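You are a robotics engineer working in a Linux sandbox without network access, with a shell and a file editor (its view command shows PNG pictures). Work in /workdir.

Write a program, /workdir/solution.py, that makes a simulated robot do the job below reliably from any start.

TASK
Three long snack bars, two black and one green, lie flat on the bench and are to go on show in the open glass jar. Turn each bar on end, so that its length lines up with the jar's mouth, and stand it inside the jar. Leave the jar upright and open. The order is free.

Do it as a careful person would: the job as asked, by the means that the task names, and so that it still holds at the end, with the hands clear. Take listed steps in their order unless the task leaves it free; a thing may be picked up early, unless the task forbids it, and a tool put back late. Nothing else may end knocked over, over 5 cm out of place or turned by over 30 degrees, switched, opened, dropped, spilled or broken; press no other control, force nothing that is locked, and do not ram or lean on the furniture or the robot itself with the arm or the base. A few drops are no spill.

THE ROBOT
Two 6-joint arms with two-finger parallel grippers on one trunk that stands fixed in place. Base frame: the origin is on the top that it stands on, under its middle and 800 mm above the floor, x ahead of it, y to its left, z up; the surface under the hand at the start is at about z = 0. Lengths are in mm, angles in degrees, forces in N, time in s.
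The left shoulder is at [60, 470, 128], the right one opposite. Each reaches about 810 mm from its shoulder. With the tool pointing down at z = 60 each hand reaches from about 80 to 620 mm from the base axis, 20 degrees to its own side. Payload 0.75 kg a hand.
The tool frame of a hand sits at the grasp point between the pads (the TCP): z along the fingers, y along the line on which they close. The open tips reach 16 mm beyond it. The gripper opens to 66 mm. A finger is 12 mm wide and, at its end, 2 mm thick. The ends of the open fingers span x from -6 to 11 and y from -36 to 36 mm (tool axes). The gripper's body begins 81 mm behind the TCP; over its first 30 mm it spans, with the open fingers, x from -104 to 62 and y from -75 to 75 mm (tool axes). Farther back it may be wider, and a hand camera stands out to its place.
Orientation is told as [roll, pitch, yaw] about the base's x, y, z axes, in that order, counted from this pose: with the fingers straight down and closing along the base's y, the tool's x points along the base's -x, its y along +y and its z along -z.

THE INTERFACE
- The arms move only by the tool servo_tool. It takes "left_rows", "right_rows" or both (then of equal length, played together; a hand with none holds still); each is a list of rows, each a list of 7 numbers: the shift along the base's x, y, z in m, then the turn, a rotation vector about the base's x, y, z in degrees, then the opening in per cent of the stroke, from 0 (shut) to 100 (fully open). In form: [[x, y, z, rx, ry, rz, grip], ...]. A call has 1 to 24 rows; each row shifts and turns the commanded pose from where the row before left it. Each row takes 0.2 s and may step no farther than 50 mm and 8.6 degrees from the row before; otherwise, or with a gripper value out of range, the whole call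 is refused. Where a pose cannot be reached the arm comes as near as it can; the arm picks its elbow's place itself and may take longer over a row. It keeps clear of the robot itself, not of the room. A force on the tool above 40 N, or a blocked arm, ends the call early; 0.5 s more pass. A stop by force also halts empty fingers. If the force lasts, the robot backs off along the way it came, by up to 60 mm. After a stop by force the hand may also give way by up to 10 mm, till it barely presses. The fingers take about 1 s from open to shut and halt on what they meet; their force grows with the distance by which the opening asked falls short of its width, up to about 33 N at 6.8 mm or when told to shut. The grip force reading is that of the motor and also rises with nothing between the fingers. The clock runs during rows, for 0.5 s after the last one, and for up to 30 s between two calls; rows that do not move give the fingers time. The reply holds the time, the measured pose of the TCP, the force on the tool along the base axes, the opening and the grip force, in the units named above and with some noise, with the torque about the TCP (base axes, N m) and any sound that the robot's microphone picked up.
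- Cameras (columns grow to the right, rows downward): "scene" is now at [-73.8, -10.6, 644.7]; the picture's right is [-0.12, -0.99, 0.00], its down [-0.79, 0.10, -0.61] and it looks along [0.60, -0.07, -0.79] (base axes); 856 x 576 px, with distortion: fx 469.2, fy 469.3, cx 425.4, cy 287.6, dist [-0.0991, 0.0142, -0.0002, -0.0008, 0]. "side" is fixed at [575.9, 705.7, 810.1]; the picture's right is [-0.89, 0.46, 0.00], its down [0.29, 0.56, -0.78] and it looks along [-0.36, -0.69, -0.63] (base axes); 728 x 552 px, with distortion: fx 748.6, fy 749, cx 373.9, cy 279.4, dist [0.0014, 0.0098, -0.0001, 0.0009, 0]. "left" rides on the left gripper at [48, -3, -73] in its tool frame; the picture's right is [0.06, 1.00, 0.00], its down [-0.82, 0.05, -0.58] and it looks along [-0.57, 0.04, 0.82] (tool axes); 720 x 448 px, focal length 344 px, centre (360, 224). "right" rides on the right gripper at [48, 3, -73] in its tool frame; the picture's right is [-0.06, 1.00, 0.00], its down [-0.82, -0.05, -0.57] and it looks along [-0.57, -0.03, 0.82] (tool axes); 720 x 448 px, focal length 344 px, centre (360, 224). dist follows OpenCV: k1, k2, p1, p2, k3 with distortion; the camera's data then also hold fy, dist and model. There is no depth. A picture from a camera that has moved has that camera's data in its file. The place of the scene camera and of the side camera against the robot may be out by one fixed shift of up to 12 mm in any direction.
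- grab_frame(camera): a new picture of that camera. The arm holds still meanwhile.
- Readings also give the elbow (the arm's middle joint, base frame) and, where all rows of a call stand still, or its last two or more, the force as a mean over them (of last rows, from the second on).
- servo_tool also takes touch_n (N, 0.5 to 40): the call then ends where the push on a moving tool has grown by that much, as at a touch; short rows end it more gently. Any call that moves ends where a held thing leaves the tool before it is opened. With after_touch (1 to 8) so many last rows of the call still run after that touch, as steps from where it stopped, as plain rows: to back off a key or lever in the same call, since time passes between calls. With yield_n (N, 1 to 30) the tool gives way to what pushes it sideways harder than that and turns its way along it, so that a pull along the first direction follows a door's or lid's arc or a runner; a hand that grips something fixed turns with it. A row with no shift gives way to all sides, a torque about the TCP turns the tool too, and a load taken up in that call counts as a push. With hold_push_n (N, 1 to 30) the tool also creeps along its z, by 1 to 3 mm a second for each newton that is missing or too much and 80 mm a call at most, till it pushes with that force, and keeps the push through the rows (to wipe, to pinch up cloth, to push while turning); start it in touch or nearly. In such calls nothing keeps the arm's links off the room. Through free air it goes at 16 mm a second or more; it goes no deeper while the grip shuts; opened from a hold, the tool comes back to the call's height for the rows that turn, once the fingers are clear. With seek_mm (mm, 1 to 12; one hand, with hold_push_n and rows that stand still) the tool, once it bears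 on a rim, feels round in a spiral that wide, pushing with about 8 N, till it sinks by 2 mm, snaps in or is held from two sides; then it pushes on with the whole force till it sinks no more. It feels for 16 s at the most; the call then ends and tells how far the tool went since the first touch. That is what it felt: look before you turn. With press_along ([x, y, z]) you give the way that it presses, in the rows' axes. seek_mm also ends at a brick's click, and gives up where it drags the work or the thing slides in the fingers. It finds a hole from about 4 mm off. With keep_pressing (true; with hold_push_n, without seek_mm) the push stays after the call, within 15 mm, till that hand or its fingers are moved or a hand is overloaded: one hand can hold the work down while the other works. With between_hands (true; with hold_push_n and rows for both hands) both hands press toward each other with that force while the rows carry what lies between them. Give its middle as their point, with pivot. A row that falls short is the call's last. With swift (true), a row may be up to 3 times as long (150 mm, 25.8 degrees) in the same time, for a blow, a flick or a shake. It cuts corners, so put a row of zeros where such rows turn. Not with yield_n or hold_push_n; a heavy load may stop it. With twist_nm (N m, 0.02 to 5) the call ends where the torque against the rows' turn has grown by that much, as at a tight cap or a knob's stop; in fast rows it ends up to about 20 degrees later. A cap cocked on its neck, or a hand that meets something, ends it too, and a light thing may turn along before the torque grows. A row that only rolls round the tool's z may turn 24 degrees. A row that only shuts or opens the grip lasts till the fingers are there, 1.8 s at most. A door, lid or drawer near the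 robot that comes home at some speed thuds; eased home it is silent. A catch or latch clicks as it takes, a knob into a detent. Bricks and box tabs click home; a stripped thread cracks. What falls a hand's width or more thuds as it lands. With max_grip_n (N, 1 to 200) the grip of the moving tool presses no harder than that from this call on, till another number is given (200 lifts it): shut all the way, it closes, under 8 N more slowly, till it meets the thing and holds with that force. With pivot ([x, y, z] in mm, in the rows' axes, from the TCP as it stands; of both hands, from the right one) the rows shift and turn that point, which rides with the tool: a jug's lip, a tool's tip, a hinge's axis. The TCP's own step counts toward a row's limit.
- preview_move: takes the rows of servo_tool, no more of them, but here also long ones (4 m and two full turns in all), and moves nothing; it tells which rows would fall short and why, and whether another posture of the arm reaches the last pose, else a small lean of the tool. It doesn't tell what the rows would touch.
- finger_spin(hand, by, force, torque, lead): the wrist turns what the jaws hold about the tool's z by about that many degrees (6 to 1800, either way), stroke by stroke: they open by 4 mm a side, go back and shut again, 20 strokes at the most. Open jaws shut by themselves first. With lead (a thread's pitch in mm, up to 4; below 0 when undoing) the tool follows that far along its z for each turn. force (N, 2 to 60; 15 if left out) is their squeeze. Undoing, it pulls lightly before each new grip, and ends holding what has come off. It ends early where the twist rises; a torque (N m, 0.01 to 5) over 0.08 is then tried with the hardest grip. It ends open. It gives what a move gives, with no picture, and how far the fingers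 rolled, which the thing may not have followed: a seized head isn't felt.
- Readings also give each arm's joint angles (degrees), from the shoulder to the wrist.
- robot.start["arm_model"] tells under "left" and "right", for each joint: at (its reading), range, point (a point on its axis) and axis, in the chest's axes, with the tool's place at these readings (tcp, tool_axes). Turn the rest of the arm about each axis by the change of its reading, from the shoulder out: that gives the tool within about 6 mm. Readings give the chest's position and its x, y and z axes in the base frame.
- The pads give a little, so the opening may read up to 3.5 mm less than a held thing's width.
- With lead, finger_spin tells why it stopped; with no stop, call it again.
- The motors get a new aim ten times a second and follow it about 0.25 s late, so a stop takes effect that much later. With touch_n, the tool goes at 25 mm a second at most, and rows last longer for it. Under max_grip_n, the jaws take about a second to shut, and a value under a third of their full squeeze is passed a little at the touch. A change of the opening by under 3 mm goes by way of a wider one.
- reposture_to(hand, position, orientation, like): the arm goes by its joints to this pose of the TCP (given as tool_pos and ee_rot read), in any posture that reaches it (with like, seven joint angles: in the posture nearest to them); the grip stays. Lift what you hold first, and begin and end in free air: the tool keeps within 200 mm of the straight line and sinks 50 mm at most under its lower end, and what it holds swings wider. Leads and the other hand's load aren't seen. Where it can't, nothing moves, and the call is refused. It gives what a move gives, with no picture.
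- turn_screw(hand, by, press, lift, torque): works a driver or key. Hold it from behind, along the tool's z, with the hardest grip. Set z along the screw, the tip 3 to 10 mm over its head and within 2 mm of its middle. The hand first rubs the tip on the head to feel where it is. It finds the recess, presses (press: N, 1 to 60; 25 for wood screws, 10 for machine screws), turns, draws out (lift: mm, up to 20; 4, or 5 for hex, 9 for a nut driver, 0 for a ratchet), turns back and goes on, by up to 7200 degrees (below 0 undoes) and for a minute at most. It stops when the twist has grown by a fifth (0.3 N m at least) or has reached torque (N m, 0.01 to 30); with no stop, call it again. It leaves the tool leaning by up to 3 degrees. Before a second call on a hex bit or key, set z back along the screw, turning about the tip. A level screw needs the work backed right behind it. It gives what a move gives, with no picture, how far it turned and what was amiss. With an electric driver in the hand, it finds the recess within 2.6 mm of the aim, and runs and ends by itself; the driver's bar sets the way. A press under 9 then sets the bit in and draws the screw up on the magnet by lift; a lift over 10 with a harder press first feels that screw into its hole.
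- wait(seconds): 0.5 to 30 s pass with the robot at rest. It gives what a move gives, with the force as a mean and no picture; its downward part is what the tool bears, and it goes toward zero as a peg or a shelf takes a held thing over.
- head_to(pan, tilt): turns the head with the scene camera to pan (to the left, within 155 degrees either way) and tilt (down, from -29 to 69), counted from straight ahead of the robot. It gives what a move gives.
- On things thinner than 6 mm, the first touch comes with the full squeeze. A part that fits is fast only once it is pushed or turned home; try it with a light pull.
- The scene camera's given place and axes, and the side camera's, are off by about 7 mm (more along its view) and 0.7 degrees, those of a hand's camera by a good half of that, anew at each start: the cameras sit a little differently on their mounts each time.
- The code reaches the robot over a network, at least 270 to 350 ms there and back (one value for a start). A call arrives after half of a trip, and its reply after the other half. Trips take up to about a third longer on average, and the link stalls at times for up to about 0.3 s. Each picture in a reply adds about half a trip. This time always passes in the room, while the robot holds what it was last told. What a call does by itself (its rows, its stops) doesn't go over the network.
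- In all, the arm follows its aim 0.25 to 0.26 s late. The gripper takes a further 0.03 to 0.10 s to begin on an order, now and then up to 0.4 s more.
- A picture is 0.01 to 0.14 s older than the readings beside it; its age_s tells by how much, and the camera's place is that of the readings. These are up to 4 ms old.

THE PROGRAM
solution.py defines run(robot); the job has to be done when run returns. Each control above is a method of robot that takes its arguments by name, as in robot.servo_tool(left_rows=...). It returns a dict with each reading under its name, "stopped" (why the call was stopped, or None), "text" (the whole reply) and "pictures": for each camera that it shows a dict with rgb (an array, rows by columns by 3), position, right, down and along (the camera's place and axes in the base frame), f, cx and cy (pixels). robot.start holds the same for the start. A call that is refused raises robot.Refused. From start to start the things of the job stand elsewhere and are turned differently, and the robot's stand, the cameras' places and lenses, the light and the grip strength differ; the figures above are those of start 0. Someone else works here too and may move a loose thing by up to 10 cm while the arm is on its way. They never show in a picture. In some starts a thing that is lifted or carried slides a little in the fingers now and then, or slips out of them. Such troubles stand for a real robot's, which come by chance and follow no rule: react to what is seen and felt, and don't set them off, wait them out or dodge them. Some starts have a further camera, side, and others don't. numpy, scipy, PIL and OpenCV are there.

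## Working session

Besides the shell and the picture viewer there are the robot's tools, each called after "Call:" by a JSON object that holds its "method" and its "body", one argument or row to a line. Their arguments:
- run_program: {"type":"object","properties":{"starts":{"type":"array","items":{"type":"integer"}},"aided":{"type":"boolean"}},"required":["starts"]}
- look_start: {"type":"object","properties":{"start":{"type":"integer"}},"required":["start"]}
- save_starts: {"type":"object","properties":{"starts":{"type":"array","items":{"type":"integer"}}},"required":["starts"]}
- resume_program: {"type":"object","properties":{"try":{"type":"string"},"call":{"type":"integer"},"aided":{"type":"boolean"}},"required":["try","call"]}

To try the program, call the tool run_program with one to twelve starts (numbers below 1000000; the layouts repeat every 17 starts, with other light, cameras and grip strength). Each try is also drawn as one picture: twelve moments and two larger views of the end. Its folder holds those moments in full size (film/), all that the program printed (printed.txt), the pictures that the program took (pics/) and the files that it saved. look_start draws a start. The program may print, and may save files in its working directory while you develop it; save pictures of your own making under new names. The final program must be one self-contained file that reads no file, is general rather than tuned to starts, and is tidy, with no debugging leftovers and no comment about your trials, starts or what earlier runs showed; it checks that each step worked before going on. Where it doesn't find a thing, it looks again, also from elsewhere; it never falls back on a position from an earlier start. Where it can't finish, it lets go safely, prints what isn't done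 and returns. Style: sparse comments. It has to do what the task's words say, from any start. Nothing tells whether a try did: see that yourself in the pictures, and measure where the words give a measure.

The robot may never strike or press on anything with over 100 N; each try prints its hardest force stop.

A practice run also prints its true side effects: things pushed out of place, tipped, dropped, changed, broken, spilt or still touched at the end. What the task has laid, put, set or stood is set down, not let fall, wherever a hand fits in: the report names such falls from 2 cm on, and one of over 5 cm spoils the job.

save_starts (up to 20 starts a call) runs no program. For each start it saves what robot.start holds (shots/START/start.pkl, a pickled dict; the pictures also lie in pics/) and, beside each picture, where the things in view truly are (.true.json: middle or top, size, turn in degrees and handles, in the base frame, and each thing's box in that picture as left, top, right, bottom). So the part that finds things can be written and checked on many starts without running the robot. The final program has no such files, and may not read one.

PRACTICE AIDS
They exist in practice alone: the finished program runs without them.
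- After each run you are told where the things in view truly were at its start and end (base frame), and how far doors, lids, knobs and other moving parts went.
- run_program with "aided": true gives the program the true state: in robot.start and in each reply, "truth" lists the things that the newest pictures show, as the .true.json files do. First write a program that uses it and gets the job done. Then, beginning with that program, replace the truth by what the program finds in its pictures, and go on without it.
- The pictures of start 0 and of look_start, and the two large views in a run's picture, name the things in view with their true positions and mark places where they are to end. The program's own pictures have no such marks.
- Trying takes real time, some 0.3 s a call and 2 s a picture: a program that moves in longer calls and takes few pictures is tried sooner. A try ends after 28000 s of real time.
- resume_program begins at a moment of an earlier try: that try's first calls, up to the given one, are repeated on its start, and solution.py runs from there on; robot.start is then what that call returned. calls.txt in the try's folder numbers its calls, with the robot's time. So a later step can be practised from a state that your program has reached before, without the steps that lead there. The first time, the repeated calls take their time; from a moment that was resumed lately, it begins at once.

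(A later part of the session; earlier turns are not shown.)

```bash
cd /workdir/dev && cat p2_scene.py p3_plan.py
```

```text
# ---------------------------------------------------------------- the bench from above

CELL, CORNER = 2.0, np.array([-120.0, -760.0, 0])
GRID = CORNER + CELL * np.stack([*np.indices((420, 760)), np.zeros((420, 760))], -1)


def grown(mask, mm):
    return ndimage.distance_transform_edt(~mask) * CELL <= mm if mask.any() else mask


def opened(mask, mm):
    return grown(~grown(~mask, mm), mm)


def from_above(view, image, z=0):
    return sample(image.astype(np.float32), view.project(GRID + z * UP))


def even_cells(view, glassy=False):
    """Cells without an edge; in glassy parts of the picture only strong edges count."""
    slope = np.hypot(*np.gradient(cv2.GaussianBlur(view.rgb, (0, 0), 1.2), axis=(0, 1))).max(2)
    return from_above(view, slope - 0.05 * glassy) < 0.022


def open_bench(even):
    """The largest smooth stretch in front of the robot."""
    labels = ndimage.label(~grown(~even, 16))[0]
    middle = labels[(np.abs(GRID[..., 0] - 300) < 220) & (np.abs(GRID[..., 1]) < 330) & (labels > 0)]
    if not middle.size:
        raise Trouble('the bench is not in view')
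    return labels == np.bincount(middle).argmax()


def off_bench_colour(view, bench, z=0):
    """Log colour of each cell, less that of the bench around it."""
    def blur(a):
        small = cv2.resize(a.astype(np.float32), None, fx=0.25, fy=0.25, interpolation=cv2.INTER_AREA)
        return cv2.resize(cv2.GaussianBlur(small, (0, 0), 12), bench.shape[::-1])
    top = from_above(view, view.rgb, z)
    weight = np.repeat(bench[..., None], 3, -1) & np.isfinite(top)
    local = (blur(np.where(weight, top, 0)) + 1e-3 * np.nanmean(top[bench], 0)) / (blur(weight) + 1e-3)
    return np.nan_to_num(top - local)


def own_parts():
    """The arms' bases and the foot of the head's post, as convex footprints with heights."""
    parts = [(52 * ring(16), 12), (42 * ring(16), 45)]
    for y in (-470, 470):
        box = [[-135, y - 52, 0], [0, y - 52, 0], [0, y + 52, 0], [-135, y + 52, 0]]
        parts += [((60, y, 0) + 111 * heading(np.arange(22.5, 360, 45)), 8),
                  ((60, y, 0) + 66 * ring(16), 100), (np.array(box, float), 80)]
    return parts


def own_mask(view, grow):
    return np.any([view.cover(np.concatenate([foot, foot + z * UP]), grow) for foot, z in own_parts()], 0)


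def bar_points(bar):
    corners = np.array(list(itertools.product((-1, 1), repeat=3))) * (BAR_HALF, BAR_WIDTH / 2, BAR_MID)
    return place(corners, bar.centre, bar.axes)


def bar_distance(points, bar):
    beyond = np.abs((points - bar.centre) @ bar.axes) - (BAR_HALF, BAR_WIDTH / 2, BAR_MID)
    return norm(np.maximum(beyond, 0)) + np.minimum(beyond.max(-1), 0)


def bar_kernels():
    x, y = CELL * (np.indices((85, 85)) - 42)
    for az in range(0, 180, 6):
        u = heading(az)
        along, across = np.abs(x * u[0] + y * u[1]), np.abs(y * u[0] - x * u[1])
        inside = (along < 60) & (across < 15)
        sides = (along < 60) & (across > 21) & (across < 29)
        ends = (along > 67) & (along < 77) & (across < 17)
        yield az, (inside / inside.sum() - 0.6 * sides / sides.sum() - 0.4 * ends / ends.sum()).astype(np.float32)


def find_bars(view):
    """All that looks like a bar lying on the bench, as (rating, bar), the best first."""
    bench = open_bench(even_cells(view))
    r, g, b = off_bench_colour(view, bench, BAR_MID).transpose(2, 0, 1)
    looks = {'black': np.clip(-(r + g + b) / 1.5 - 0.4, 0, 1) * (r - b < 0.25) * (g - b < 0.25),
             'green': np.clip((g - b) / 0.2 - 0.3, 0, 1) * (r - g < 0.02) * (r - g > -0.1 - 0.3 * (g - b))}
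    own = ~(from_above(view, own_mask(view, 2), BAR_MID) < 0.5)
    near_bench = grown(bench, 30)
    found = []
    for colour, look in looks.items():
        look = np.where(own, 0, look).astype(np.float32)
        angles, match = zip(*[(az, cv2.filter2D(look, -1, kernel)) for az, kernel in bar_kernels()])
        which, match = np.argmax(match, 0), np.max(match, 0)
        match[(GRID[..., 0] > 640) | ~grown(bench, 110)] = 0
        for _ in range(6):
            cell = np.unravel_index(match.argmax(), match.shape)
            if match[cell] < 0.4:
                break
            guess = Bar(colour, GRID[cell] + BAR_MID * UP, turn(2, angles[which[cell]]))
            bar, outline = fit_bar(view, guess, [6, 6, 0, 0, 0, 6], tries=1000)
            gap = bar_distance(GRID + BAR_MID * UP, bar)
            around = near_bench[(gap > 8) & (gap < 20)].mean()
            found.append(((match[cell] + outline + around) / 3, bar))
            match[gap < 14] = 0
    return sorted(found, key=lambda f: -f[0])


def height_map(view, jar, bars, filled):
    """How high the other things may stand on each cell, given what they hide from the camera."""
    glassy = view.cover(jar_points(jar), 3)
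    known = np.any([own_mask(view, 5), glassy & filled] + [view.cover(bar_points(b), 6) for b in bars], 0)
    even = even_cells(view, glassy)
    bench = open_bench(even)
    cleared = from_above(view, known) > 0.5
    bare = ndimage.binary_dilation(bench | cleared & grown(bench, 60), np.ones((3, 3)), 12, even | cleared)
    taken = opened(~grown(bare, 2), 5)

    def hides(mask, z):
        shadow = flat(view.pos) + (GRID - flat(view.pos)) * view.pos[2] / (view.pos[2] - z)
        return sample(mask.astype(np.float32), ((shadow - CORNER) / CELL)[..., 1::-1])

    # A tub's white wall hardly shows against the bench, but the coloured lid above it does.
    lids = hides(opened((np.ptp(off_bench_colour(view, bench), axis=2) > 0.3) & ~cleared, 25), 65) > 0.5
    heights = 75.0 * (lids & grown(taken, 20))
    limit = np.where(grown(lids, 60), 75, 120)
    limit[(GRID[..., 0] > 510) | (np.abs(GRID[..., 1]) > 640)] = 450
    standing = np.ones(heights.shape, bool)
    for z in np.r_[0:125:5, 125:450:25]:
        standing &= ~(hides(taken, z) < 0.5) & (z < limit)
        heights[standing] = np.maximum(heights[standing], z + (5 if z < 125 else 25))
    heights[GRID[..., 0] < -70] = 0
    for foot, z in own_parts():
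        cells = cv2.fillConvexPoly(np.zeros(heights.shape, np.uint8), ((foot - CORNER) / CELL)[:, 1::-1].astype(np.int32), 1)
        heights = np.maximum(heights, z * cells)
    return heights


# ---------------------------------------------------------------- arms and free space

DOWN = np.diag([-1.0, 1.0, -1.0])
FLANGE = np.array([[0, 0, 1.0], [0, 1, 0], [-1, 0, 0]])
WRIST_TO_TIP = TIP + 200 * UP
LOW = np.array([-125, -70, 27, -167, 16, -167.0])
HIGH = np.array([125, 65, 170, 167, 119, 167.0])
HOME = np.array([0, -18, 86, 0, 112, 0.0])

Poses = namedtuple('Poses', 'pos axes')


def shoulder(side):
    return np.array([60, -470 * SIGN[side], 128.0])


def forward(side, q):
    """The hand's place and axes, the elbow and the wrist for these joint angles."""
    s = SIGN[side]
    upper = turn(2, s * q[..., 0]) @ turn(1, q[..., 1])
    fore = upper @ turn(1, q[..., 2] - 90)
    elbow = shoulder(side) + upper @ (60, 0, 300)
    wrist = elbow + 300 * fore[..., 0]
    axes = fore @ turn(0, s * q[..., 3]) @ turn(1, q[..., 4]) @ turn(0, s * q[..., 5]) @ FLANGE
    return wrist + axes @ WRIST_TO_TIP, axes, elbow, wrist


def inverse(side, pos, axes):
    """Joint angles with the wrist bent down; out of reach they lie outside LOW and HIGH."""
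    s, upper, kink = SIGN[side], np.hypot(60, 300), np.arctan2(60, 300)
    wrist = pos - axes @ WRIST_TO_TIP - shoulder(side)
    bend = np.arccos(np.clip((norm(wrist) ** 2 - upper ** 2 - 300 ** 2) / (600 * upper), -1, 1))
    lift = (np.arctan2(norm(flat(wrist)), wrist[..., 2]) - kink
            - np.arctan2(300 * np.sin(bend), upper + 300 * np.cos(bend)))
    fore = turn(2, azimuth(wrist)) @ turn(1, np.degrees(lift + bend + kink) - 90)
    m = np.swapaxes(fore, -1, -2) @ axes @ FLANGE.T
    return np.degrees(np.stack([
        s * np.radians(azimuth(wrist)), lift, bend + kink, s * np.arctan2(m[..., 1, 0], -m[..., 2, 0]),
        np.arccos(np.clip(m[..., 0, 0], -1, 1)), s * np.arctan2(m[..., 0, 1], m[..., 0, 2])], -1))


def slack(q):
    return np.minimum(q - LOW, HIGH - q).min(-1)


def hand_axes(tilt, roll=0, lean=0):
    """Fingers down, then tilted to point ahead along x, closing along y."""
    return turn(0, lean) @ turn(1, -tilt) @ DOWN @ turn(2, roll)


def placed(poses, origin, axes):
    return Poses(place(poses.pos, origin, axes), axes[..., None, :, :] @ poses.axes)


def hand_spheres(opening, load):
    """Rows of x, y, z and radius in the hand's frame; load is the pose there of a held bar."""
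    rows = []
    for depth in (3, 12, 24, 40, 58, 78):
        r = min(1.5 + 0.24 * depth, 17)
        rows += [(a * (5 + 0.33 * depth - r), b * (opening / 2 + r), -depth, r) for a in (-1, 1) for b in (-1, 1)]
    rows += [(x, y, -112, 22) for x in (-14, 10) for y in (-56, -19, 19, 56)]
    rows += [(42, -8, -102, 18), (42, 8, -102, 18), (-82, 0, -122, 27), (-50, 0, -130, 27), (-55, 0, -160, 27)]
    rows += [(0, 0, z, 40) for z in (-150, -185, -216)]
    if load is not None:
        rows += [(*(load.pos + load.axes @ (x, y, 0)), 10) for x in np.linspace(-53, 53, 6) for y in (-8, 8)]
    return np.array(rows)


def arm_spheres(side, q, hand):
    pos, axes, elbow, wrist = forward(side, q)
    t = np.linspace(0, 1, 8)[:, None]
    links = [a[..., None, :] + t * (b - a)[..., None, :] for a, b in ((wrist, elbow), (elbow, shoulder(side)))]
    centres = np.concatenate([place(hand[:, :3], pos, axes), links[0][..., 1:, :], links[1][..., :5, :]], -2)
    return centres, np.r_[hand[:, 3], [38] * 12], elbow, wrist


class Room:
    """What the arms have to keep clear of."""
    LEVELS = np.array([10, 25, 50, 75, 100, 125, 170, 450])

    def __init__(self, heights, jar=None, bars=()):
        self.jar, self.bars = jar, list(bars)
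        below = np.r_[0, self.LEVELS[:-1]]
        layers = [cv2.distanceTransform((heights <= z).astype(np.uint8), cv2.DIST_L2, 5) for z in below]
        self.gaps = CELL * np.minimum(np.stack(layers, -1), 500)

    def distance(self, points, without=()):
        cell = np.clip(((points - CORNER) / CELL)[..., :2].round().astype(int), 0, np.array(GRID.shape[:2]) - 1)
        x, z = points[..., 0], points[..., 2]
        found = [np.hypot(self.gaps[cell[..., 0], cell[..., 1]], np.maximum(z[..., None] - self.LEVELS, 0)).min(-1),
                 np.hypot(np.maximum(525 - x, 0), np.maximum(270 - z, 0)),  # shelf and scale display
                 segment_distance(points, np.zeros(3), np.array([-110, 0, 620])) - 30]  # the head's post
        if self.jar is not None and not any(self.jar is thing for thing in without):
            found.append(np.hypot(np.maximum(norm(flat(points - self.jar)) - JAR_OUT, 0), np.maximum(z - JAR_TOP, 0)))
        found += [bar_distance(points, bar) for bar in self.bars if not any(bar is thing for thing in without)]
        return np.min(found, 0)

    def clearance(self, side, q, opening=STROKE, load=None, without=(), bench=False):
        """The least gap round an arm, with the other one at home."""
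        hand = hand_spheres(opening, load)
        centres, radii, elbow, wrist = arm_spheres(side, q, hand)
        other = forward('left' if side == 'right' else 'right', HOME)
        gaps = np.minimum(self.distance(centres, without), segment_distance(centres, other[0], other[3]) - 115)
        gaps = np.minimum(gaps, segment_distance(centres, other[2], other[3]) - 60)
        if bench:
            gaps = np.minimum(gaps, centres[..., 2])
        outer = np.flatnonzero(hand[:, 2] > -140)
        elbow, wrist = elbow[..., None, :], wrist[..., None, :]
        own = np.minimum(segment_distance(centres[..., outer, :], shoulder(side), elbow) - 45,
                         segment_distance(centres[..., outer, :], elbow, (wrist * 3 + elbow) / 4) - 15)
        foot = segment_distance(centres[..., outer, :], flat(shoulder(side)), shoulder(side) - 40 * UP) - 108
        return np.minimum((gaps - radii).min(-1), 3 * (np.minimum(own, foot) - radii[outer]).min(-1))

    def margin(self, side, poses, need, **options):
        """For runs of poses: how much room is to spare, in mm of gap or degrees of joint travel."""
        q = inverse(side, *poses)
        margin = np.array(slack(q).min(-1))
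        margin[np.abs(np.diff(q, axis=-2)).max((-1, -2)) > 90] = -1
        ok = margin > 0
        if ok.any():
            margin[ok] = np.minimum(margin[ok], (self.clearance(side, q[ok], **options) - need).min(-1))
        return margin

    def route(self, side, start, goal, **options):
        """Joint waypoints of a short free way."""
        def gaps(q):
            return self.clearance(side, q, bench=True, **options)
        ends = gaps(np.array([start, goal]))
        weights = np.array([1, 1, 1, 0.4, 0.6, 0.25])

        def free(q):
            off = [norm((q - end) * weights) for end in (start, goal)]
            need = np.minimum(wish, np.minimum(ends[0] - 1 + 0.5 * off[0], ends[1] - 1 + 0.5 * off[1]))
            return gaps(q) >= need
        rng = np.random.default_rng(0)
        for wish, spread in ((50, 12), (35, 22), (20, 35)):
            nodes = start + rng.random((300, 1)) * (goal - start) + rng.normal(0, spread, (300, 6))
            nodes = np.clip(nodes, LOW, HIGH)
            nodes = np.concatenate([[start, goal], nodes[free(nodes)][:80]])
            cost = norm((nodes[:, None] - nodes) * weights) + 6
            for _ in range(250):
                before = csgraph.dijkstra(cost, indices=1, return_predecessors=True)[1]
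                if before[0] < 0:
                    break
                way = [0]
                while way[-1] != 1:
                    way.append(before[way[-1]])
                blocked = [(a, b) for a, b in zip(way, way[1:])
                           if not free(np.linspace(nodes[a], nodes[b], int(cost[a, b] / 1.5))).all()]
                if not blocked:
                    return nodes[way]
                for a, b in blocked:
                    cost[a, b] = cost[b, a] = 0
        raise Trouble(f'no free way for the {side} arm')


# ---------------------------------------------------------------- grasps, in the frame of the bar or jar

class Grasp:
    """The hand's poses on its way to a lying bar: high, looking, above and gripping."""

    def __init__(self, along, tilt, lean=0, opening=STROKE, end_on=False):
        axes = hand_axes(tilt, 0, lean)
        height = 8 if end_on else 1 + 5 * np.sin(np.radians(abs(tilt))) + opening / 2 * np.sin(np.radians(abs(lean)))
        grip = np.array([along, 0, height - BAR_MID])
        above = grip + (22 if end_on else 38) * turn(0, lean) @ UP
        if end_on:
            look = np.array([-BAR_HALF - 28, 0, 45])
        else:
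            look = -axes @ (camera_mount('left')[0] * (1, 0, 1) + 185 * turn(1, -27) @ UP)
        self.poses = Poses(np.array([look + 80 * UP, look, above, grip]), np.array([axes] * 4))
        self.load = Poses(-grip @ axes, axes.T)
        self.lift = Poses(grip + np.outer([0, 50, 110], UP), np.array([axes] * 3))
        self.along, self.tilt, self.opening, self.end_on = along, tilt, opening, end_on
        self.cost = abs(along) / 12 + abs(tilt + 5) / 8 + abs(lean) / 2 + (STROKE - opening) / 4

    def level(self):
        """The same hold without a lean, as the bar sits once it is lifted."""
        return Grasp(self.along, self.tilt, 0, 56, self.end_on)

    def margin(self, room, side, centre, axes, bar):
        pos = self.poses.pos
        steps = np.array([pos[0], (pos[0] + pos[1]) / 2, pos[1], (pos[1] + pos[2]) / 2, pos[2], pos[3]])
        down = placed(Poses(steps, np.array([self.poses.axes[0]] * 6)), centre, axes)
        return np.minimum(
            room.margin(side, down, np.array([16, 16, 14, 6, 4, 3]), opening=self.opening, without=[bar]),
            room.margin(side, placed(self.lift, centre, axes), np.array([-99, -99, 8]), opening=BAR_WIDTH,
                        load=self.load, without=[bar]))


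PINCH = Grasp(14 - BAR_HALF, 54, end_on=True)
LIFTS = [Grasp(*options) for options in itertools.product(
    (0, -22, 22, -42, 42), (-5, -25, 15, 32, -40), (0, -15, 15), (STROKE, 52))]

# Per bar: the fingertips' offset along the stack, their height over the mouth and the hand's tilt.
SLOTS = [[(6, 135, 36), (18, 50, 33), (24, 5, 28), (29, -37, 25)],
         [(-10, 135, 36), (-8, 70, 35), (6, 10, 26), (15, -30, 20)],
         [(-22, 135, 36), (-22, 60, 35), (-12, 15, 27), (-1, -23, 19)]]
STEEP = (0, 6, 12, 18)
AZIMUTHS = np.arange(0, 360, 10.0)


def way_in(count, extra):
    """The hand's poses from looking at the jar to letting go; extra tilt helps at long reach."""
    rows = np.array(SLOTS[count], float)
    rows[:, 2] += extra * np.array([1, 0.4, 0, 0])
    rows[:, 0] -= 110 * np.radians(rows[:, 2] - np.array(SLOTS[count])[:, 2])
    look = (-235 * np.tan(np.radians(14 + extra)), 150, 34 + extra)
    rows = np.vstack([look, rows])
    return Poses(rows[:, :1] * EX + rows[:, 1:2] * UP, hand_axes(rows[:, 2], 180))


def way_in_margin(room, side, az, count, extra):
    poses = placed(way_in(count, extra), room.jar + JAR_TOP * UP, turn(2, az))
    return room.margin(side, poses, 20, opening=BAR_WIDTH, without=[room.jar])


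def staging_spots():
    x, y, az = np.meshgrid(np.arange(130, 471, 40.0), np.arange(-400, 401, 40.0), np.arange(0, 360, 15.0))
    return np.stack([x, y, BAR_MID + 0 * x], -1).reshape(-1, 3), turn(2, az.ravel())


def flipped(bar):
    return bar.axes @ turn(2, np.array([0, 180]))
```

```bash
cd /workdir/dev && cat p4_job.py
```

```text
# ---------------------------------------------------------------- moving

class Arm:
    """One arm, moved and read in the frame between its fingertips."""

    def __init__(self, robot, side):
        self.robot, self.side = robot, side
        self.mount, self.mount_quality = camera_mount(side)[0], 0.55
        self.grasp = self.colour = None
        self.read(robot.start)
        self.opening = min(self.width, STROKE)

    def read(self, reply):
        self.axes = Rotation.from_euler('xyz', reply[f'{self.side}_ee_rot'], degrees=True).as_matrix() @ DOWN
        self.pos = reply[f'{self.side}_tool_pos'] + self.axes @ TIP
        self.joints = np.delete(reply[f'{self.side}_joint angles'], 2)
        self.width = reply[f'{self.side}_gripper_width']
        if self.grasp and not self.holds():
            self.grasp = None

    def holds(self):
        return self.opening == 0 and abs(self.width - BAR_WIDTH) < 6

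    def check_hold(self):
        if not self.grasp:
            raise Trouble(f'the {self.colour} bar has slipped out')

    def send(self, steps, **options):
        rows = [[*map(float, step), 100 * self.opening / STROKE] for step in steps]
        for i in range(0, len(rows), 24):
            reply = self.robot.servo_tool(**{f'{self.side}_rows': rows[i:i + 24]}, **options)
            self.read(reply)
            if reply['stopped']:
                if 'touch_n' in options:
                    return
                raise Trouble(f"the {self.side} arm stopped: {reply['stopped']}")

    def follow(self, pos, axes, step, **options):
        """Goes from the measured pose through closely spaced poses, step mm a row at the most."""
        tcp = pos - axes @ TIP
        turns = norm(rotvec(axes[1:] @ np.swapaxes(axes[:-1], 1, 2)))
        done = np.r_[0, np.cumsum(np.maximum(norm(np.diff(tcp, axis=0)) / step, turns / min(step / 3, 6.5)))]
        marks = np.searchsorted(done, np.linspace(0, done[-1], int(done[-1]) + 2)[1:-1])
        tcp = np.vstack([self.pos - self.axes @ TIP, tcp[marks], tcp[-1]])
        axes = np.concatenate([[self.axes], axes[marks], axes[-1:]])
        self.send(np.hstack([np.diff(tcp, axis=0) / 1000, rotvec(axes[1:] @ np.swapaxes(axes[:-1], 1, 2))]), **options)

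    def go(self, pos, axes=None, step=25, **options):
        t = np.linspace(0, 1, 400)[:, None]
        spin = np.zeros(3) if axes is None else rotvec(axes @ self.axes.T)
        self.follow(self.pos + t * (pos - self.pos),
                    Rotation.from_rotvec(t * spin, degrees=True).as_matrix() @ self.axes, step, **options)

    def settle(self, pos, axes, within, step=12):
        """Goes to a pose and takes up what the soft joints leave over."""
        for _ in range(4):
            self.go(pos, axes, step)
            if norm(pos - self.pos) < within and norm(rotvec(axes @ self.axes.T)) < 2.5:
                return
        if norm(pos - self.pos) > within + 6:
            raise Trouble(f'the {self.side} arm does not get where it should')

    def touch_down(self, pos, axes, beyond, before=14):
        """Sinks to a pose and a little farther, unless it meets something first."""
        self.go(pos + before * UP, axes, 8)
        self.go(pos - beyond * UP, axes, 2, touch_n=6)

    def travel(self, room, goal):
        load = self.grasp and self.grasp.load
        way = room.route(self.side, self.joints, goal, opening=self.width, load=load)
        q = np.concatenate([np.linspace(a, b, 400) for a, b in zip(way, way[1:])])
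        self.follow(*forward(self.side, q)[:2], 36)

    def grip(self, opening):
        self.opening = opening
        self.send([np.zeros(6)], max_grip_n=18)

    def look(self):
        picture = self.robot.grab_frame(camera=self.side)['pictures'][self.side]
        if self.width > 60:
            mount, quality = fit_mount(picture, self.side, self.width)
            if quality > self.mount_quality:
                self.mount, self.mount_quality = mount, quality
        return View(picture, self.pos + self.axes @ self.mount, camera_mount(self.side)[1] @ self.axes.T)


# ---------------------------------------------------------------- the job

HEAD_POSES = [(0, 62), (-25, 55), (25, 55)]


class Job:
    def __init__(self, robot):
        self.robot = robot
        self.arms = {side: Arm(robot, side) for side in SIGN}
        self.room = Room(np.where((GRID[..., 0] > 520) | (np.abs(GRID[..., 1]) > 640), 450, 170))
        self.heights = self.stack = self.head = self.trying = None
        self.scene_fix = np.zeros(4)
        self.inside, self.failed = [], []
        self.squeeze = 0  # how far the hand may reach into the margin round low things

    def missing(self):
        return list((WANTED - Counter(self.inside)).elements())

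    def failures(self, side, what, centre, direction):
        """How often this arm has failed at this very move."""
        count = np.zeros(np.broadcast_shapes(centre.shape, direction.shape)[:-1])
        for old_side, old_what, old_centre, old_direction in self.failed:
            if old_side == side and old_what == what:
                count += (norm(centre - old_centre) < 20) & (norm(direction - old_direction) < 0.3)
        return count

    def park(self):
        for arm in self.arms.values():
            over_jar = self.room.jar is not None and norm(flat(arm.pos - self.room.jar)) < JAR_OUT
            height = JAR_TOP + 135 if over_jar else 130
            if arm.pos[2] < height - 20:
                arm.go(flat(arm.pos) + height * UP, step=20)
            if np.abs(arm.joints - HOME).max() > 12:
                arm.travel(self.room, HOME)

    def scene(self, pan, tilt):
        if (pan, tilt) != self.head:
            self.robot.head_to(pan=pan, tilt=tilt)
            self.head = pan, tilt
        view = View(self.robot.grab_frame(camera='scene')['pictures']['scene'])
        fix, quality = fit_scene_camera(view)
        if quality > 0.6:
            self.scene_fix = fix
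        view.pos, view.axes = view.pos + self.scene_fix[:3], view.axes @ turn(2, self.scene_fix[3]).T
        return view

    def bars_in(self, view, jar):
        glassy = view.cover(jar_points(jar), 3).astype(np.float32)
        return [bar for rating, bar in find_bars(view) if rating > 0.7
                and not (self.inside and sample(glassy, view.project(bar_points(bar))).mean() > 0.7)]

    def survey(self):
        """Finds the jar, the bars on the bench and the room that is left round them."""
        for head in HEAD_POSES:
            view = self.scene(*head)
            jar, quality = find_jar(view)
            if quality > 0.45:
                break
        else:
            raise Trouble('the jar is not to be seen standing')
        bars = self.bars_in(view, jar)
        heights = height_map(view, jar, bars, bool(self.inside))
        if self.heights is None:
            self.heights = heights
        heights = np.maximum(heights, self.heights)
        shrunk = ndimage.grey_erosion(heights, footprint=disc(self.squeeze / CELL))
        self.room = Room(np.where(heights > 75, heights, shrunk), jar, bars)

    def search(self):
        """Looks for bars from other places."""
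        for head in HEAD_POSES[1:]:
            self.room.bars = self.bars_in(self.scene(*head), self.room.jar)
            if self.room.bars:
                return

    def entries(self):
        """For each arm and each direction of the stack: what it costs to go in so, and the extra tilt."""
        count = min(len(self.inside), 2)
        costs = {}
        for side in SIGN:
            margin = np.array([np.min([way_in_margin(self.room, side, AZIMUTHS, k, extra) for k in range(count, 3)], 0)
                               for extra in STEEP])
            cost = np.where(margin > 0, np.array(STEEP)[:, None] / 3 + np.maximum(12 - margin, 0) / 2, np.inf)
            cost += 20 * self.failures(side, 'stand', self.room.jar, heading(AZIMUTHS))
            if self.inside:
                cost += (wrap(AZIMUTHS - self.stack) / 5) ** 2
            costs[side] = cost.min(0), np.take(STEEP, cost.argmin(0))
        return costs

    def choose(self):
        """Bars with the arm that is to stand them and their axes for a pinch where they lie, the best first."""
        room, entries = self.room, self.entries()
        pinches, cost = {}, np.zeros((len(room.bars), 2, len(AZIMUTHS)))
        for (i, bar), (j, side) in itertools.product(enumerate(room.bars), enumerate(SIGN)):
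            axes = flipped(bar)
            margin = PINCH.margin(room, side, bar.centre, axes, bar)
            failures = self.failures(side, PINCH, bar.centre, axes[..., 0])
            price = np.where((margin > 0) & (failures < 2), np.maximum(8 - margin, 0) + 10 * failures, np.inf)
            pinches[i, j] = axes[price.argmin()] if price.min() < 20 else None
            cost[i, j] = entries[side][0] + min(price.min(), 20)
        if not self.inside:
            self.stack = AZIMUTHS[cost.min(1).sum(0).argmin()]
            cost += (wrap(AZIMUTHS - self.stack) / 5) ** 2
        cost = cost.min(2)
        order = sorted(np.ndindex(cost.shape), key=lambda ij: cost[ij])
        return [(room.bars[i], list(SIGN)[j], pinches[i, j]) for i, j in order if np.isfinite(cost[i, j])]

    def take(self, arm, bar, axes, grasp):
        """Looks at a bar from close by, grips it and lifts it."""
        self.trying = arm.side, grasp, bar.centre, axes[:, 0]
        planned, hand = placed(grasp.poses, bar.centre, axes)
        arm.grip(STROKE)
        arm.travel(self.room, inverse(arm.side, planned[0], hand[0]))
        arm.settle(planned[1], hand[1], 8, 20)
        seen, quality = fit_bar(arm.look(), bar._replace(axes=axes), [46, 46, 28, 9, 9, 13], grasp.end_on, 60000)
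        if not grasp.end_on:
            seen = seen._replace(axes=turn(2, azimuth(seen.axes[:, 0])))
        pos, hand = placed(grasp.poses, seen.centre, seen.axes)
        # An offset that shows a second time is the arm's own error.
        if quality < 0.45 or norm(pos[3] - planned[3]) > (42 if self.failures(*self.trying) else 30):
            raise Trouble(f'the {bar.colour} bar is not where it was')
        if grasp.opening < STROKE:
            arm.grip(grasp.opening)
        arm.settle(pos[2], hand[2], 4)
        if grasp.end_on:
            seen, quality = fit_bar(arm.look(), seen, [9, 9, 7, 4, 5, 5], True, 8000)
            if quality < 0.4:
                raise Trouble(f'the {bar.colour} bar is not where it was')
            arm.settle(placed(grasp.poses, seen.centre, seen.axes).pos[3], hand[3], 2.5, 8)
        else:
            arm.touch_down(pos[3], hand[3], 8)
        arm.grip(0)
        if not arm.holds():
            arm.grip(grasp.opening)
            raise Trouble(f'the fingers missed the {bar.colour} bar')
        arm.grasp, arm.colour = grasp, bar.colour
        self.room.bars = [other for other in self.room.bars if other is not bar]
        arm.go(arm.pos + 110 * UP, step=20)
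        arm.check_hold()

    def lay(self, arm, centre, axes):
        """Sets the held bar down flat."""
        self.trying = arm.side, 'lay', centre, axes[:, 0]
        pos, hand = placed(arm.grasp.level().poses, centre, axes)
        arm.travel(self.room, inverse(arm.side, pos[3] + 110 * UP, hand[3]))
        arm.settle(pos[3] + 50 * UP, hand[3], 6, 20)
        arm.touch_down(pos[3], hand[3], 14, 28)
        arm.grip(56)
        arm.go(arm.pos + 120 * UP)

    def spots_for(self, side, bar):
        """Free places from which this arm can pinch a bar, and how good they are."""
        centres, axes = staging_spots()
        body = place(np.outer(np.linspace(-55, 55, 5), EX), centres, axes)
        gap = self.room.distance(body, [bar]).min(-1) - 40
        free = (gap > 0) & (self.failures(side, PINCH, centres, axes[..., 0]) == 0)
        centres, axes = centres[free], axes[free]
        margin = np.minimum(np.minimum(PINCH.margin(self.room, side, centres, axes, bar), gap[free]), 25)
        good = margin > min(8, margin.max(initial=0) / 2)
        return centres[good], axes[good], margin[good]

    def best_spot(self, side, grasp, spots, bar, start, start_axes):
        """The merit, middle and axes of the spot that is best reached with this hold."""
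        centres, axes, merit = spots
        if not len(centres):
            return None
        centres, axes, merit = np.tile(centres, (2, 1)), np.concatenate([axes, axes @ turn(2, 180)]), np.tile(merit, 2)
        margin = grasp.level().margin(self.room, side, centres, axes, bar)
        spin = np.abs(wrap(azimuth(axes[..., 0]) - azimuth(start_axes[:, 0])))
        merit = merit + np.minimum(margin, 15) - norm(centres - start) / 25 - spin / 30
        merit[(margin < 2) | (self.failures(side, 'lay', centres, axes[..., 0]) > 0)] = -np.inf
        k = merit.argmax()
        return (merit[k], centres[k], axes[k]) if np.isfinite(merit[k]) else None

    def plan_shift(self, bar, to_side):
        """How to move a bar to where an arm can pinch it: the arm, its grasp and the bar's axes and goal."""
        spots = self.spots_for(to_side, bar)
        plans = []
        for side in SIGN:
            grasps = []
            for grasp in LIFTS:
                for axes, margin in zip(flipped(bar), grasp.margin(self.room, side, bar.centre, flipped(bar), bar)):
                    if margin > 0 and not self.failures(side, grasp, bar.centre, axes[:, 0]):
                        grasps.append((1.5 * min(margin, 12) - grasp.cost, grasp, axes))
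            for merit, grasp, axes in sorted(grasps, key=lambda g: -g[0])[:4]:
                spot = self.best_spot(side, grasp, spots, bar, bar.centre, axes)
                if spot:
                    plans.append((merit + spot[0], side, grasp, axes, spot[1:]))
        return max(plans, key=lambda plan: plan[0])[1:] if plans else None

    def put_down(self, arm):
        """Lays the held bar where it can be taken anew."""
        entries = self.entries()
        for side in sorted(SIGN, key=lambda side: entries[side][0].min()):
            spot = self.best_spot(arm.side, arm.grasp, self.spots_for(side, None), None,
                                  flat(arm.pos), arm.axes @ arm.grasp.load.axes)
            if spot:
                return self.lay(arm, *spot[1:])
        raise Trouble(f'there is no place to put the {arm.colour} bar down')

    def stand(self, arm):
        """Lowers the pinched bar into the jar and lets go."""
        cost, extra = self.entries()[arm.side]
        k = (cost + (wrap(AZIMUTHS - self.stack) / 5) ** 2).argmin()
        if not np.isfinite(cost[k]):
            return self.put_down(arm)
        self.trying = arm.side, 'stand', self.room.jar, heading(AZIMUTHS[k])
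        way = way_in(min(len(self.inside), 2), extra[k])
        mouth, axes = self.room.jar + JAR_TOP * UP, turn(2, AZIMUTHS[k])
        pos, hand = placed(way, mouth, axes)
        arm.travel(self.room, inverse(arm.side, pos[0], hand[0]))
        arm.settle(pos[0], hand[0], 10, 20)
        mouth, axes, quality = fit_jar(arm.look(), mouth, axes, [34, 34, 28], 40000)
        if quality < 0.35:
            raise Trouble('the jar is not where it was')
        for i, within, step in ((1, 4, 20), (2, 4, 10), (3, 2.5, 10)):
            pos, hand = placed(way, mouth, axes)
            arm.settle(pos[i], hand[i], within, step)
            mouth, _, quality = fit_jar(arm.look(), mouth, axes, [8, 8, 8])
            if quality < 0.25:
                raise Trouble('the jar is not where it was')
        pos, hand = placed(way, mouth, axes)
        arm.touch_down(pos[4], hand[4], 0, 12)
        arm.check_hold()
        arm.look()
        arm.grip(BAR_WIDTH + 5)
        self.inside.append(arm.colour)
        arm.look()
        arm.go(pos[3], hand[3], 10)
        arm.go(pos[1], hand[1])
        arm.look()

    def step(self):
        for bar, side, axes in self.choose():
            if axes is not None:
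                self.take(self.arms[side], bar, axes, PINCH)
                return self.stand(self.arms[side])
            plan = self.plan_shift(bar, side)
            if plan:
                side, grasp, axes, spot = plan
                self.take(self.arms[side], bar, axes, grasp)
                return self.lay(self.arms[side], *spot)
        self.squeeze += 6
        raise Trouble('no way was found to take a bar')

    def holder(self):
        return next((arm for arm in self.arms.values() if arm.grasp), None)

    def work(self):
        for _ in range(20):
            if self.squeeze > 12:
                return
            self.trying = None
            try:
                self.park()
                self.survey()
                arm = self.holder()
                if arm and arm.grasp is PINCH:
                    self.stand(arm)
                elif arm:
                    self.put_down(arm)
                else:
                    if self.missing() and not self.room.bars:
                        self.search()
                    if not self.room.bars:
                        return
                    self.step()
            except (Trouble, self.robot.Refused) as trouble:
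                print(trouble)
                if self.trying:
                    self.failed.append(self.trying)


def run(robot):
    job = Job(robot)
    job.work()
    if job.missing():
        print('not in the jar:', job.missing())
```

```bash
cd /workdir/dev && cat spy.py lg.sh land.sh t_end.py logs.py; ls ../runs | tail -30
```

```text
# ================= development only
import builtins, pickle, time, traceback
LOG = []
_out = open('out.txt', 'w')
np.set_printoptions(suppress=True, precision=1, linewidth=200)
_print = builtins.print
def say(*a): _print(f'[{len(CALLS)}]', *a, file=_out, flush=True)
def print(*a): say('PRINT', *a); _print(*a)
CALLS = []
STATE = {}
def things(r): return [t for t in r.get('truth', []) if t['name'] in ('sesame bar', 'pea stick pack', 'glass storage jar')]
def brief(r): return [(t['name'][:3], [round(v) for v in t['centre']], round(t['yaw'] + 90) % 180, t.get('tilt')) for t in things(r)]
class Spy:
    def __init__(s, rb): s.rb = rb; s.start = rb.start; s.Refused = rb.Refused; s.n = 0
    def __getattr__(s, name):
        def f(**kw):
            r = getattr(s.rb, name)(**kw)
            slim = {k: v for k, v in r.items() if k not in ('pictures', 'text')}
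            slim['pictures'] = {c: {k: v for k, v in p.items() if k != 'rgb'} for c, p in r.get('pictures', {}).items()}
            CALLS.append((name, kw, slim))
            for c, p in r.get('pictures', {}).items():
                cv2.imwrite(f'my_{len(CALLS):03d}_{c}.png', p['rgb'][:, :, ::-1]); STATE['pic'] = len(CALLS); STATE['r'] = r
            if r.get('stopped'): say('STOP', 'touch' if 'as much as was asked' in r['stopped'] else r['stopped'])
            return r
        return f
def spy(obj, name, after=None, before=None):
    get = (lambda: obj[name]) if isinstance(obj, dict) else (lambda: getattr(obj, name))
    f = get()
    def g(*a, **k):
        if before: before(*a, **k)
        r = f(*a, **k)
        if after: after(r, *a, **k)
        return r
    if isinstance(obj, dict): obj[name] = g
    else: setattr(obj, name, g)
def _bar(r, view, bar, span, end_on=False, tries=0):
    if tries == 1000: return
    b, q = r; LOG.append(('bar', STATE['pic'], view.pos, view.axes, tuple(bar), tuple(b), q, end_on))
    say('  fit_bar', (b.centre - bar.centre) @ bar.axes, rotvec(bar.axes.T @ b.axes), round(q, 2))
def _jar(r, view, mouth, axes, span, tries=0):
    LOG.append(('jar', STATE['pic'], view.pos, view.axes, mouth, axes, r))
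    say('  fit_jar', (r[0] - mouth) @ axes, rotvec(axes.T @ r[1]), round(r[2], 2), injar(axes))
def injar(axes):
    T = things(STATE['r']); J = [t for t in T if t['name'].startswith('gl')]
    if not J: return ''
    J = flat(np.array(J[0]['centre'])); az = azimuth(axes[:, 0]); A = turn(2, az); STATE['axes'] = axes
    return [(((np.array(t['centre']) - J) @ A).round().astype(int).tolist(), round(wrap(t['yaw'] + 90 - az, 180)), t['tilt']) for t in T if not t['name'].startswith('gl') and norm(flat(t['centre'] - J)) < 100 and t['centre'][2] > 25]
def _survey(r, job):
    say('SURVEY', job.room.jar, [(b.colour[0], *b.centre[:2].round().astype(int).tolist(), round(float(azimuth(b.axes[:, 0])) % 180)) for b in job.room.bars], 'inside', len(job.inside))
    if 'truth' in STATE['r']: say('  truth', brief(STATE['r']), injar(STATE['axes']) if 'axes' in STATE else '')
    LOG.append(('survey', STATE['pic'], job.room.jar, [tuple(b) for b in job.room.bars], job.heights.astype('f2'), job.scene_fix))
def _settle(r, arm, pos, axes, within, step=0):
    F = CALLS[-1][2][arm.side + '_force']
    if norm(arm.pos - pos) > within or norm(np.array(F)) > 22: say('  settle', arm.pos - pos, rotvec(arm.axes @ axes.T), F)
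def _grip(r, arm, opening):
    if 30 < opening < 50: say('  released from', injar(STATE['axes']) if 'axes' in STATE else '')
    if opening < 50: say('  grip', opening, arm.width, arm.pos, CALLS[-1][2][arm.side + '_force'])
G = globals()
spy(G, 'fit_bar', _bar); spy(G, 'fit_jar', _jar); spy(Job, 'survey', _survey); spy(Arm, 'settle', _settle); spy(Arm, 'grip', _grip)
spy(G, 'find_jar', lambda r, v: say('  find_jar', r[0], round(r[1], 2)))
spy(G, 'find_bars', lambda r, v: say('  find_bars', [(round(float(q), 2), b.colour[0], b.centre[:2].round().tolist()) for q, b in r if q > .55]))
spy(Job, 'take', before=lambda job, arm, bar, A, g: say('TAKE', arm.side, bar.colour, bar.centre[:2].round(), round(float(azimuth(A[:, 0]))), *(() if g.end_on else (g.along, g.tilt, g.opening))))
spy(Job, 'lay', before=lambda job, arm, c, a: say('LAY', c, round(float(azimuth(a[:, 0])))))
spy(Job, 'stand', before=lambda job, arm: say('STAND', arm.side, job.stack))
_run = run
def run(robot):
    t = time.time()
    try: _run(Spy(robot))
    except Exception: say(traceback.format_exc()); raise
    finally:
        say('END real', round(time.time() - t), 'sim', [c[2]['time_s'] for c in CALLS if 'time_s' in c[2]][-1:])
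        pickle.dump((CALLS, LOG), open('log.pkl', 'wb'))
# lg.sh run_start [regex] : compact log
grep -E "${2:-TAKE|LAY|STAND|PRINT|STOP|fit_bar|grip|settle|END|Error}" ../runs/$1/out.txt | cut -c1-${3:-130}
# land.sh prefix : release pose and what lay in the jar afterwards (jar frame)
for d in ../runs/$1*; do echo "== $(basename $d)"; python3 - $d <<'E'
import sys,re
last=None
for l in open(sys.argv[1]+'/out.txt'):
    if 'released from' in l: print('  from',re.sub(r'[\[\](,]','',l.split('from')[1]).strip().replace(')',' |'),end='   => '); last=1
    elif 'truth' in l and last: print(re.sub(r'[\[\](,]','',l.split(')] ',1)[1]).strip().replace(')',' |')); last=None
E
done
from logs import *
def fit2(view,bar,span,variant,tries=8000,shift=0):
    img=view.tint[bar.colour]; pivot=-BAR_HALF*EX
    def pose(x):
        axes = bar.axes @ turn(2, x[..., 5]) @ turn(1, x[..., 4]) @ turn(0, x[..., 3])
        return bar.centre + (pivot + x[..., :3]) @ bar.axes.T - axes @ pivot, axes
    def score(x):
        c,A=pose(x)
        def e(po): return rate(view.step(img,place(po[0],c,A),place(po[1],0*c,A)),0.8)
        s=.45*e(bar_sides(np.linspace(-40,25,10)))+.45*e(bar_sides(np.linspace(-61.5,-44,10)))+.1*e(bar_ends([-1],10))
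        P,O=bar_sides(np.linspace(-64,-72,6))
        if variant==0: return s-.3*e((P,O))
        if variant in(1,3): s=s-.3*np.max([e((P+k*O,O)) for k in (-1,0,1,2)],0)
        else: s=s-.3*e((P,O))
        if variant in (2,3):
            F=np.linspace([36,-8,9],[36,8,9],5)
            s=s+.2*np.max([e((F+k*UP,np.tile(UP,(5,1)))) for k in (-1,0,1)],0)
        if variant==4:
            C=mirrored(np.array([[-65,16,0],[-67,17,0],[-69,18,0.],[-65,18,0]])); R=mirrored(np.array([[-58,23,0],[-60,23,0],[-62,23,0.],[-60,25,0]])); I=mirrored(np.array([[-60,15,0],[-59,14,0],[-58,15,0.],[-58,14,0]]))
            g=lambda p: sample(img,view.project(place(p,c,A)))
            s=s+.3*rate(g(I)-g(C),.8)
        return s
    x,q=best_fit(score,np.array([shift,0,0,0,0,0.]),span,tries)
    return Bar(bar.colour,*pose(x)),q,x
if __name__=='__main__':
  seen=set(); R=[]
  for name,e,p,C in cases('bar','01[58]*'):
    _,n,pos,axes,g,b,q,end_on=e; g=Bar(*g); b=Bar(*b)
    if not end_on or q<.55: continue
    key=(name,tuple((g.centre/15).round()),round(pos[2]/25))
    if key in seen: continue
    seen.add(key); v=View(p,pos,axes)
    if name=='018_start6' and n in(47,56,60): b=fit2(v,b,[8,10,12,8,8,8],0,20000,-20)[0]
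    row=[]
    for var in (0,1,2,3,4):
        t,qt,x=fit2(v,b,[5,4,4,4,4,4],var,2000)
        qf=max(fit2(v,b,[12,8,16,6,7,7],var,8000,s)[1] for s in (21,-21)); row.append((qt-qf,x[0],qt))
    R.append((name,n,g.colour,row))
    if min(r[0] for r in row)<.1: print(name,n,g.colour[0],' '.join('%.2f'%r[0] for r in row),flush=True)
  M=np.array([r[3] for r in R]); np.set_printoptions(precision=2)
  print(len(M),'min',M[:,:,0].min(0),'p10',np.percentile(M[:,:,0],10,0),'med',np.median(M[:,:,0],0)); print('shift',M[:,:,1].mean(0),M[:,:,1].std(0))
  for c in('black','green'): k=np.array([r[2]==c for r in R]); print(c,M[k,:,2].min(0),M[k,:,2].max(0))
import pickle,glob,os,sys,time
exec(open('main.py').read())
np.set_printoptions(suppress=True,precision=0,linewidth=200)
def cases(kind,pat='0[1-9][0-9]_*'):
    for d in sorted(glob.glob('/workdir/runs/'+pat)):
        if not os.path.exists(d+'/log.pkl'): continue
        C,L=pickle.load(open(d+'/log.pkl','rb'))
        for e in L:
            if e[0]!=kind: continue
            (cam,p),=C[e[1]-1][2]['pictures'].items()
            p=dict(p,rgb=cv2.imread(f'{d}/my_{e[1]:03d}_{cam}.png')[:,:,::-1])
            yield os.path.basename(d),e,p,C
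002_start0
003_start0
004_start0
005_start0
006_start4
007_start4
008_start4
009_start4
013_start12
014_start12
015_start0
015_start1
015_start10
015_start12
015_start13
015_start5
016_start13
017_start13
018_start0
018_start1
018_start2
018_start3
018_start6
018_start7
018_start8
018_start9
```

```bash
cd /workdir/dev && sed -i "s/cases('bar','01\[58\]\*')/cases('bar',sys.argv[1])/; s/if min(r\[0\] for r in row)<.1: print/print/" t_end.py && time timeout 500 python3 t_end.py '018_start6'
```

```text
018_start6 7 b 0.13 0.10 0.09 0.10 0.17
018_start6 10 b 0.10 0.13 0.11 0.15 0.15
018_start6 47 b -0.02 0.00 -0.00 -0.02 0.02
018_start6 60 b 0.04 0.04 0.03 0.04 0.04
018_start6 113 g 0.08 0.09 0.06 0.08 0.10
018_start6 116 g 0.16 0.16 0.15 0.16 0.17
6 min [-0.02  0.   -0.   -0.02  0.02] p10 [0.01 0.02 0.01 0.01 0.03] med [0.09 0.09 0.07 0.09 0.13]
shift [-0.65 -0.54 -0.18 -0.2  -0.94] [1.   1.1  0.98 0.93 1.45]
black [0.54 0.53 0.57 0.56 0.76] [0.8  0.79 0.9  0.89 1.1 ]
green [0.41 0.41 0.46 0.47 0.65] [0.42 0.42 0.47 0.48 0.67]
real	1m17.245s
user	1m15.098s
sys	0m0.458s
```

```bash
cd /workdir/dev && sh land.sh 018; sh land.sh 015
```

```text
== 018_start0
  from 11 1 89 9 74 |   => 25 11 67 40 77 |
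  from 25 11 67 40 77 | -6 4 99 3 71 |   => 25 12 67 34 77 | 0 14 66 19 77 |
  from 25 12 67 29 76 | -7 -10 100 6 87 | 0 16 66 19 77 |   => 25 9 66 21 75 | 13 -19 65 17 72 | 1 16 66 18 75 |
== 018_start1
  from 18 -1 85 -3 77 |   => 24 -1 65 -3 73 |
  from -2 2 91 3 71 | 24 -1 65 -3 73 |   => -9 -6 56 -51 54 | 24 -1 65 -4 73 |
  from -9 -6 56 -51 54 | -16 6 101 2 70 | 24 -1 65 -4 73 |   => -5 -9 58 -56 58 | -22 24 69 -34 84 | 24 -1 65 -3 74 |
== 018_start2
  from 17 2 85 3 76 |   => 20 16 66 21 78 |
  from 2 1 97 5 75 | 20 16 66 21 78 |   => 2 6 66 21 76 | 21 16 66 21 77 |
  from 2 6 66 21 76 | -18 -1 105 4 74 | 21 16 66 21 77 |   => 2 8 66 21 77 | -20 4 66 21 76 | 22 14 66 21 77 |
== 018_start3
  from 14 1 80 -1 77 |   => 21 1 64 -2 70 |
  from -3 2 90 -5 72 | 21 1 64 -2 70 |   => -8 -4 59 6 60 | 21 1 64 -1 70 |
  from -9 -4 59 6 60 | 21 1 64 -1 70 | -20 3 96 -5 70 |   => -7 -6 60 -1 60 | 21 1 64 -1 70 | -27 1 82 -4 76 |
== 018_start6
  from 14 -5 99 -3 78 |   => 0 0 52 -67 133 |
  from 8 -17 131 -2 74 | 0 0 52 -73 133 |   => -20 -6 64 51 66 | 4 1 53 -77 130 |
  from -18 -1 65 31 68 | -22 -1 126 -1 70 | 6 0 54 86 130 |   => -19 -2 65 32 68 | -29 -15 102 23 84 | 6 0 54 86 129 |
== 018_start7
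  from 15 0 87 1 77 |   => 22 -14 66 -25 77 |
  from 22 -14 66 -25 77 | -9 -2 102 -1 69 |   => 25 -14 67 -22 79 | -8 3 59 -6 57 |
  from 25 -14 67 -22 79 | -8 3 59 -6 57 | -22 1 103 1 72 |   => 25 -14 66 -27 78 | -1 12 58 7 57 | -30 -5 68 5 82 |
== 018_start8
  from 20 -1 79 -1 78 |   => 24 2 65 0 73 |
  from 2 1 88 -4 76 | 24 2 65 0 73 |   => 3 4 65 -2 72 | 25 1 65 -2 73 |
  from 3 4 65 -2 72 | -20 2 95 -2 72 | 25 1 65 -2 73 |   => 3 4 65 -2 72 | -19 6 64 -2 70 | 25 1 65 -2 73 |
== 018_start9
  from 13 -2 80 2 75 |   => 0 0 51 -8 47 |
  from -8 1 90 -3 67 | 0 0 51 -7 47 |   => -16 3 77 -5 65 | 0 0 51 -7 47 |
  from -8 3 78 -3 56 | -20 -1 110 2 69 | 2 0 53 -6 49 |   => -8 3 78 -3 57 | -27 2 105 -5 76 | 2 0 53 -6 49 |
== 015_start0
== 015_start1
== 015_start10
== 015_start12
== 015_start13
== 015_start5
```

```bash
cd /workdir/dev && cat v_bar.py && python3 v_bar.py 018_start6:47 018_start6:60 018_start6:7 018_start6:113
```

```text
from logs import *
want=[a.split(':') for a in sys.argv[1:]]; ims=[]
for w,n in want:
  for name,e,p,C in cases('bar',w):
    if e[1]!=int(n): continue
    _,n,pos,axes,g,b,q,end_on=e; g=Bar(*g); b=Bar(*b); v=View(p,pos,axes)
    if os.environ.get('REFIT'): b,q=fit_bar(v,g,[45,45,30,10,9,13] if end_on else [45,45,18,6,6,13],end_on,60000)
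    im=np.ascontiguousarray(p['rgb'][:,:,::-1]); pts=np.concatenate([bar_sides(np.linspace(-62,62,25))[0],bar_ends([-1,1],0)[0]])
    for bb,c in ((g,(255,0,0)),(b,(0,0,255))):
        for u in v.project(place(pts,bb.centre,bb.axes)): cv2.circle(im,tuple(u.round().astype(int).tolist()),1,c,-1)
    c=np.clip(v.project(b.centre).round().astype(int),(150,140),(570,308)); im=im[c[1]-140:c[1]+140,c[0]-150:c[0]+150].copy()
    cv2.putText(im,f'{name[4:]} {n} {q:.2f}',(3,14),0,.5,(0,0,255),1); ims.append(im)
while len(ims)%4: ims.append(ims[0]*0)
cv2.imwrite('/workdir/pics/z.png',np.vstack([np.hstack(ims[k:k+4]) for k in range(0,len(ims),4)]))
```

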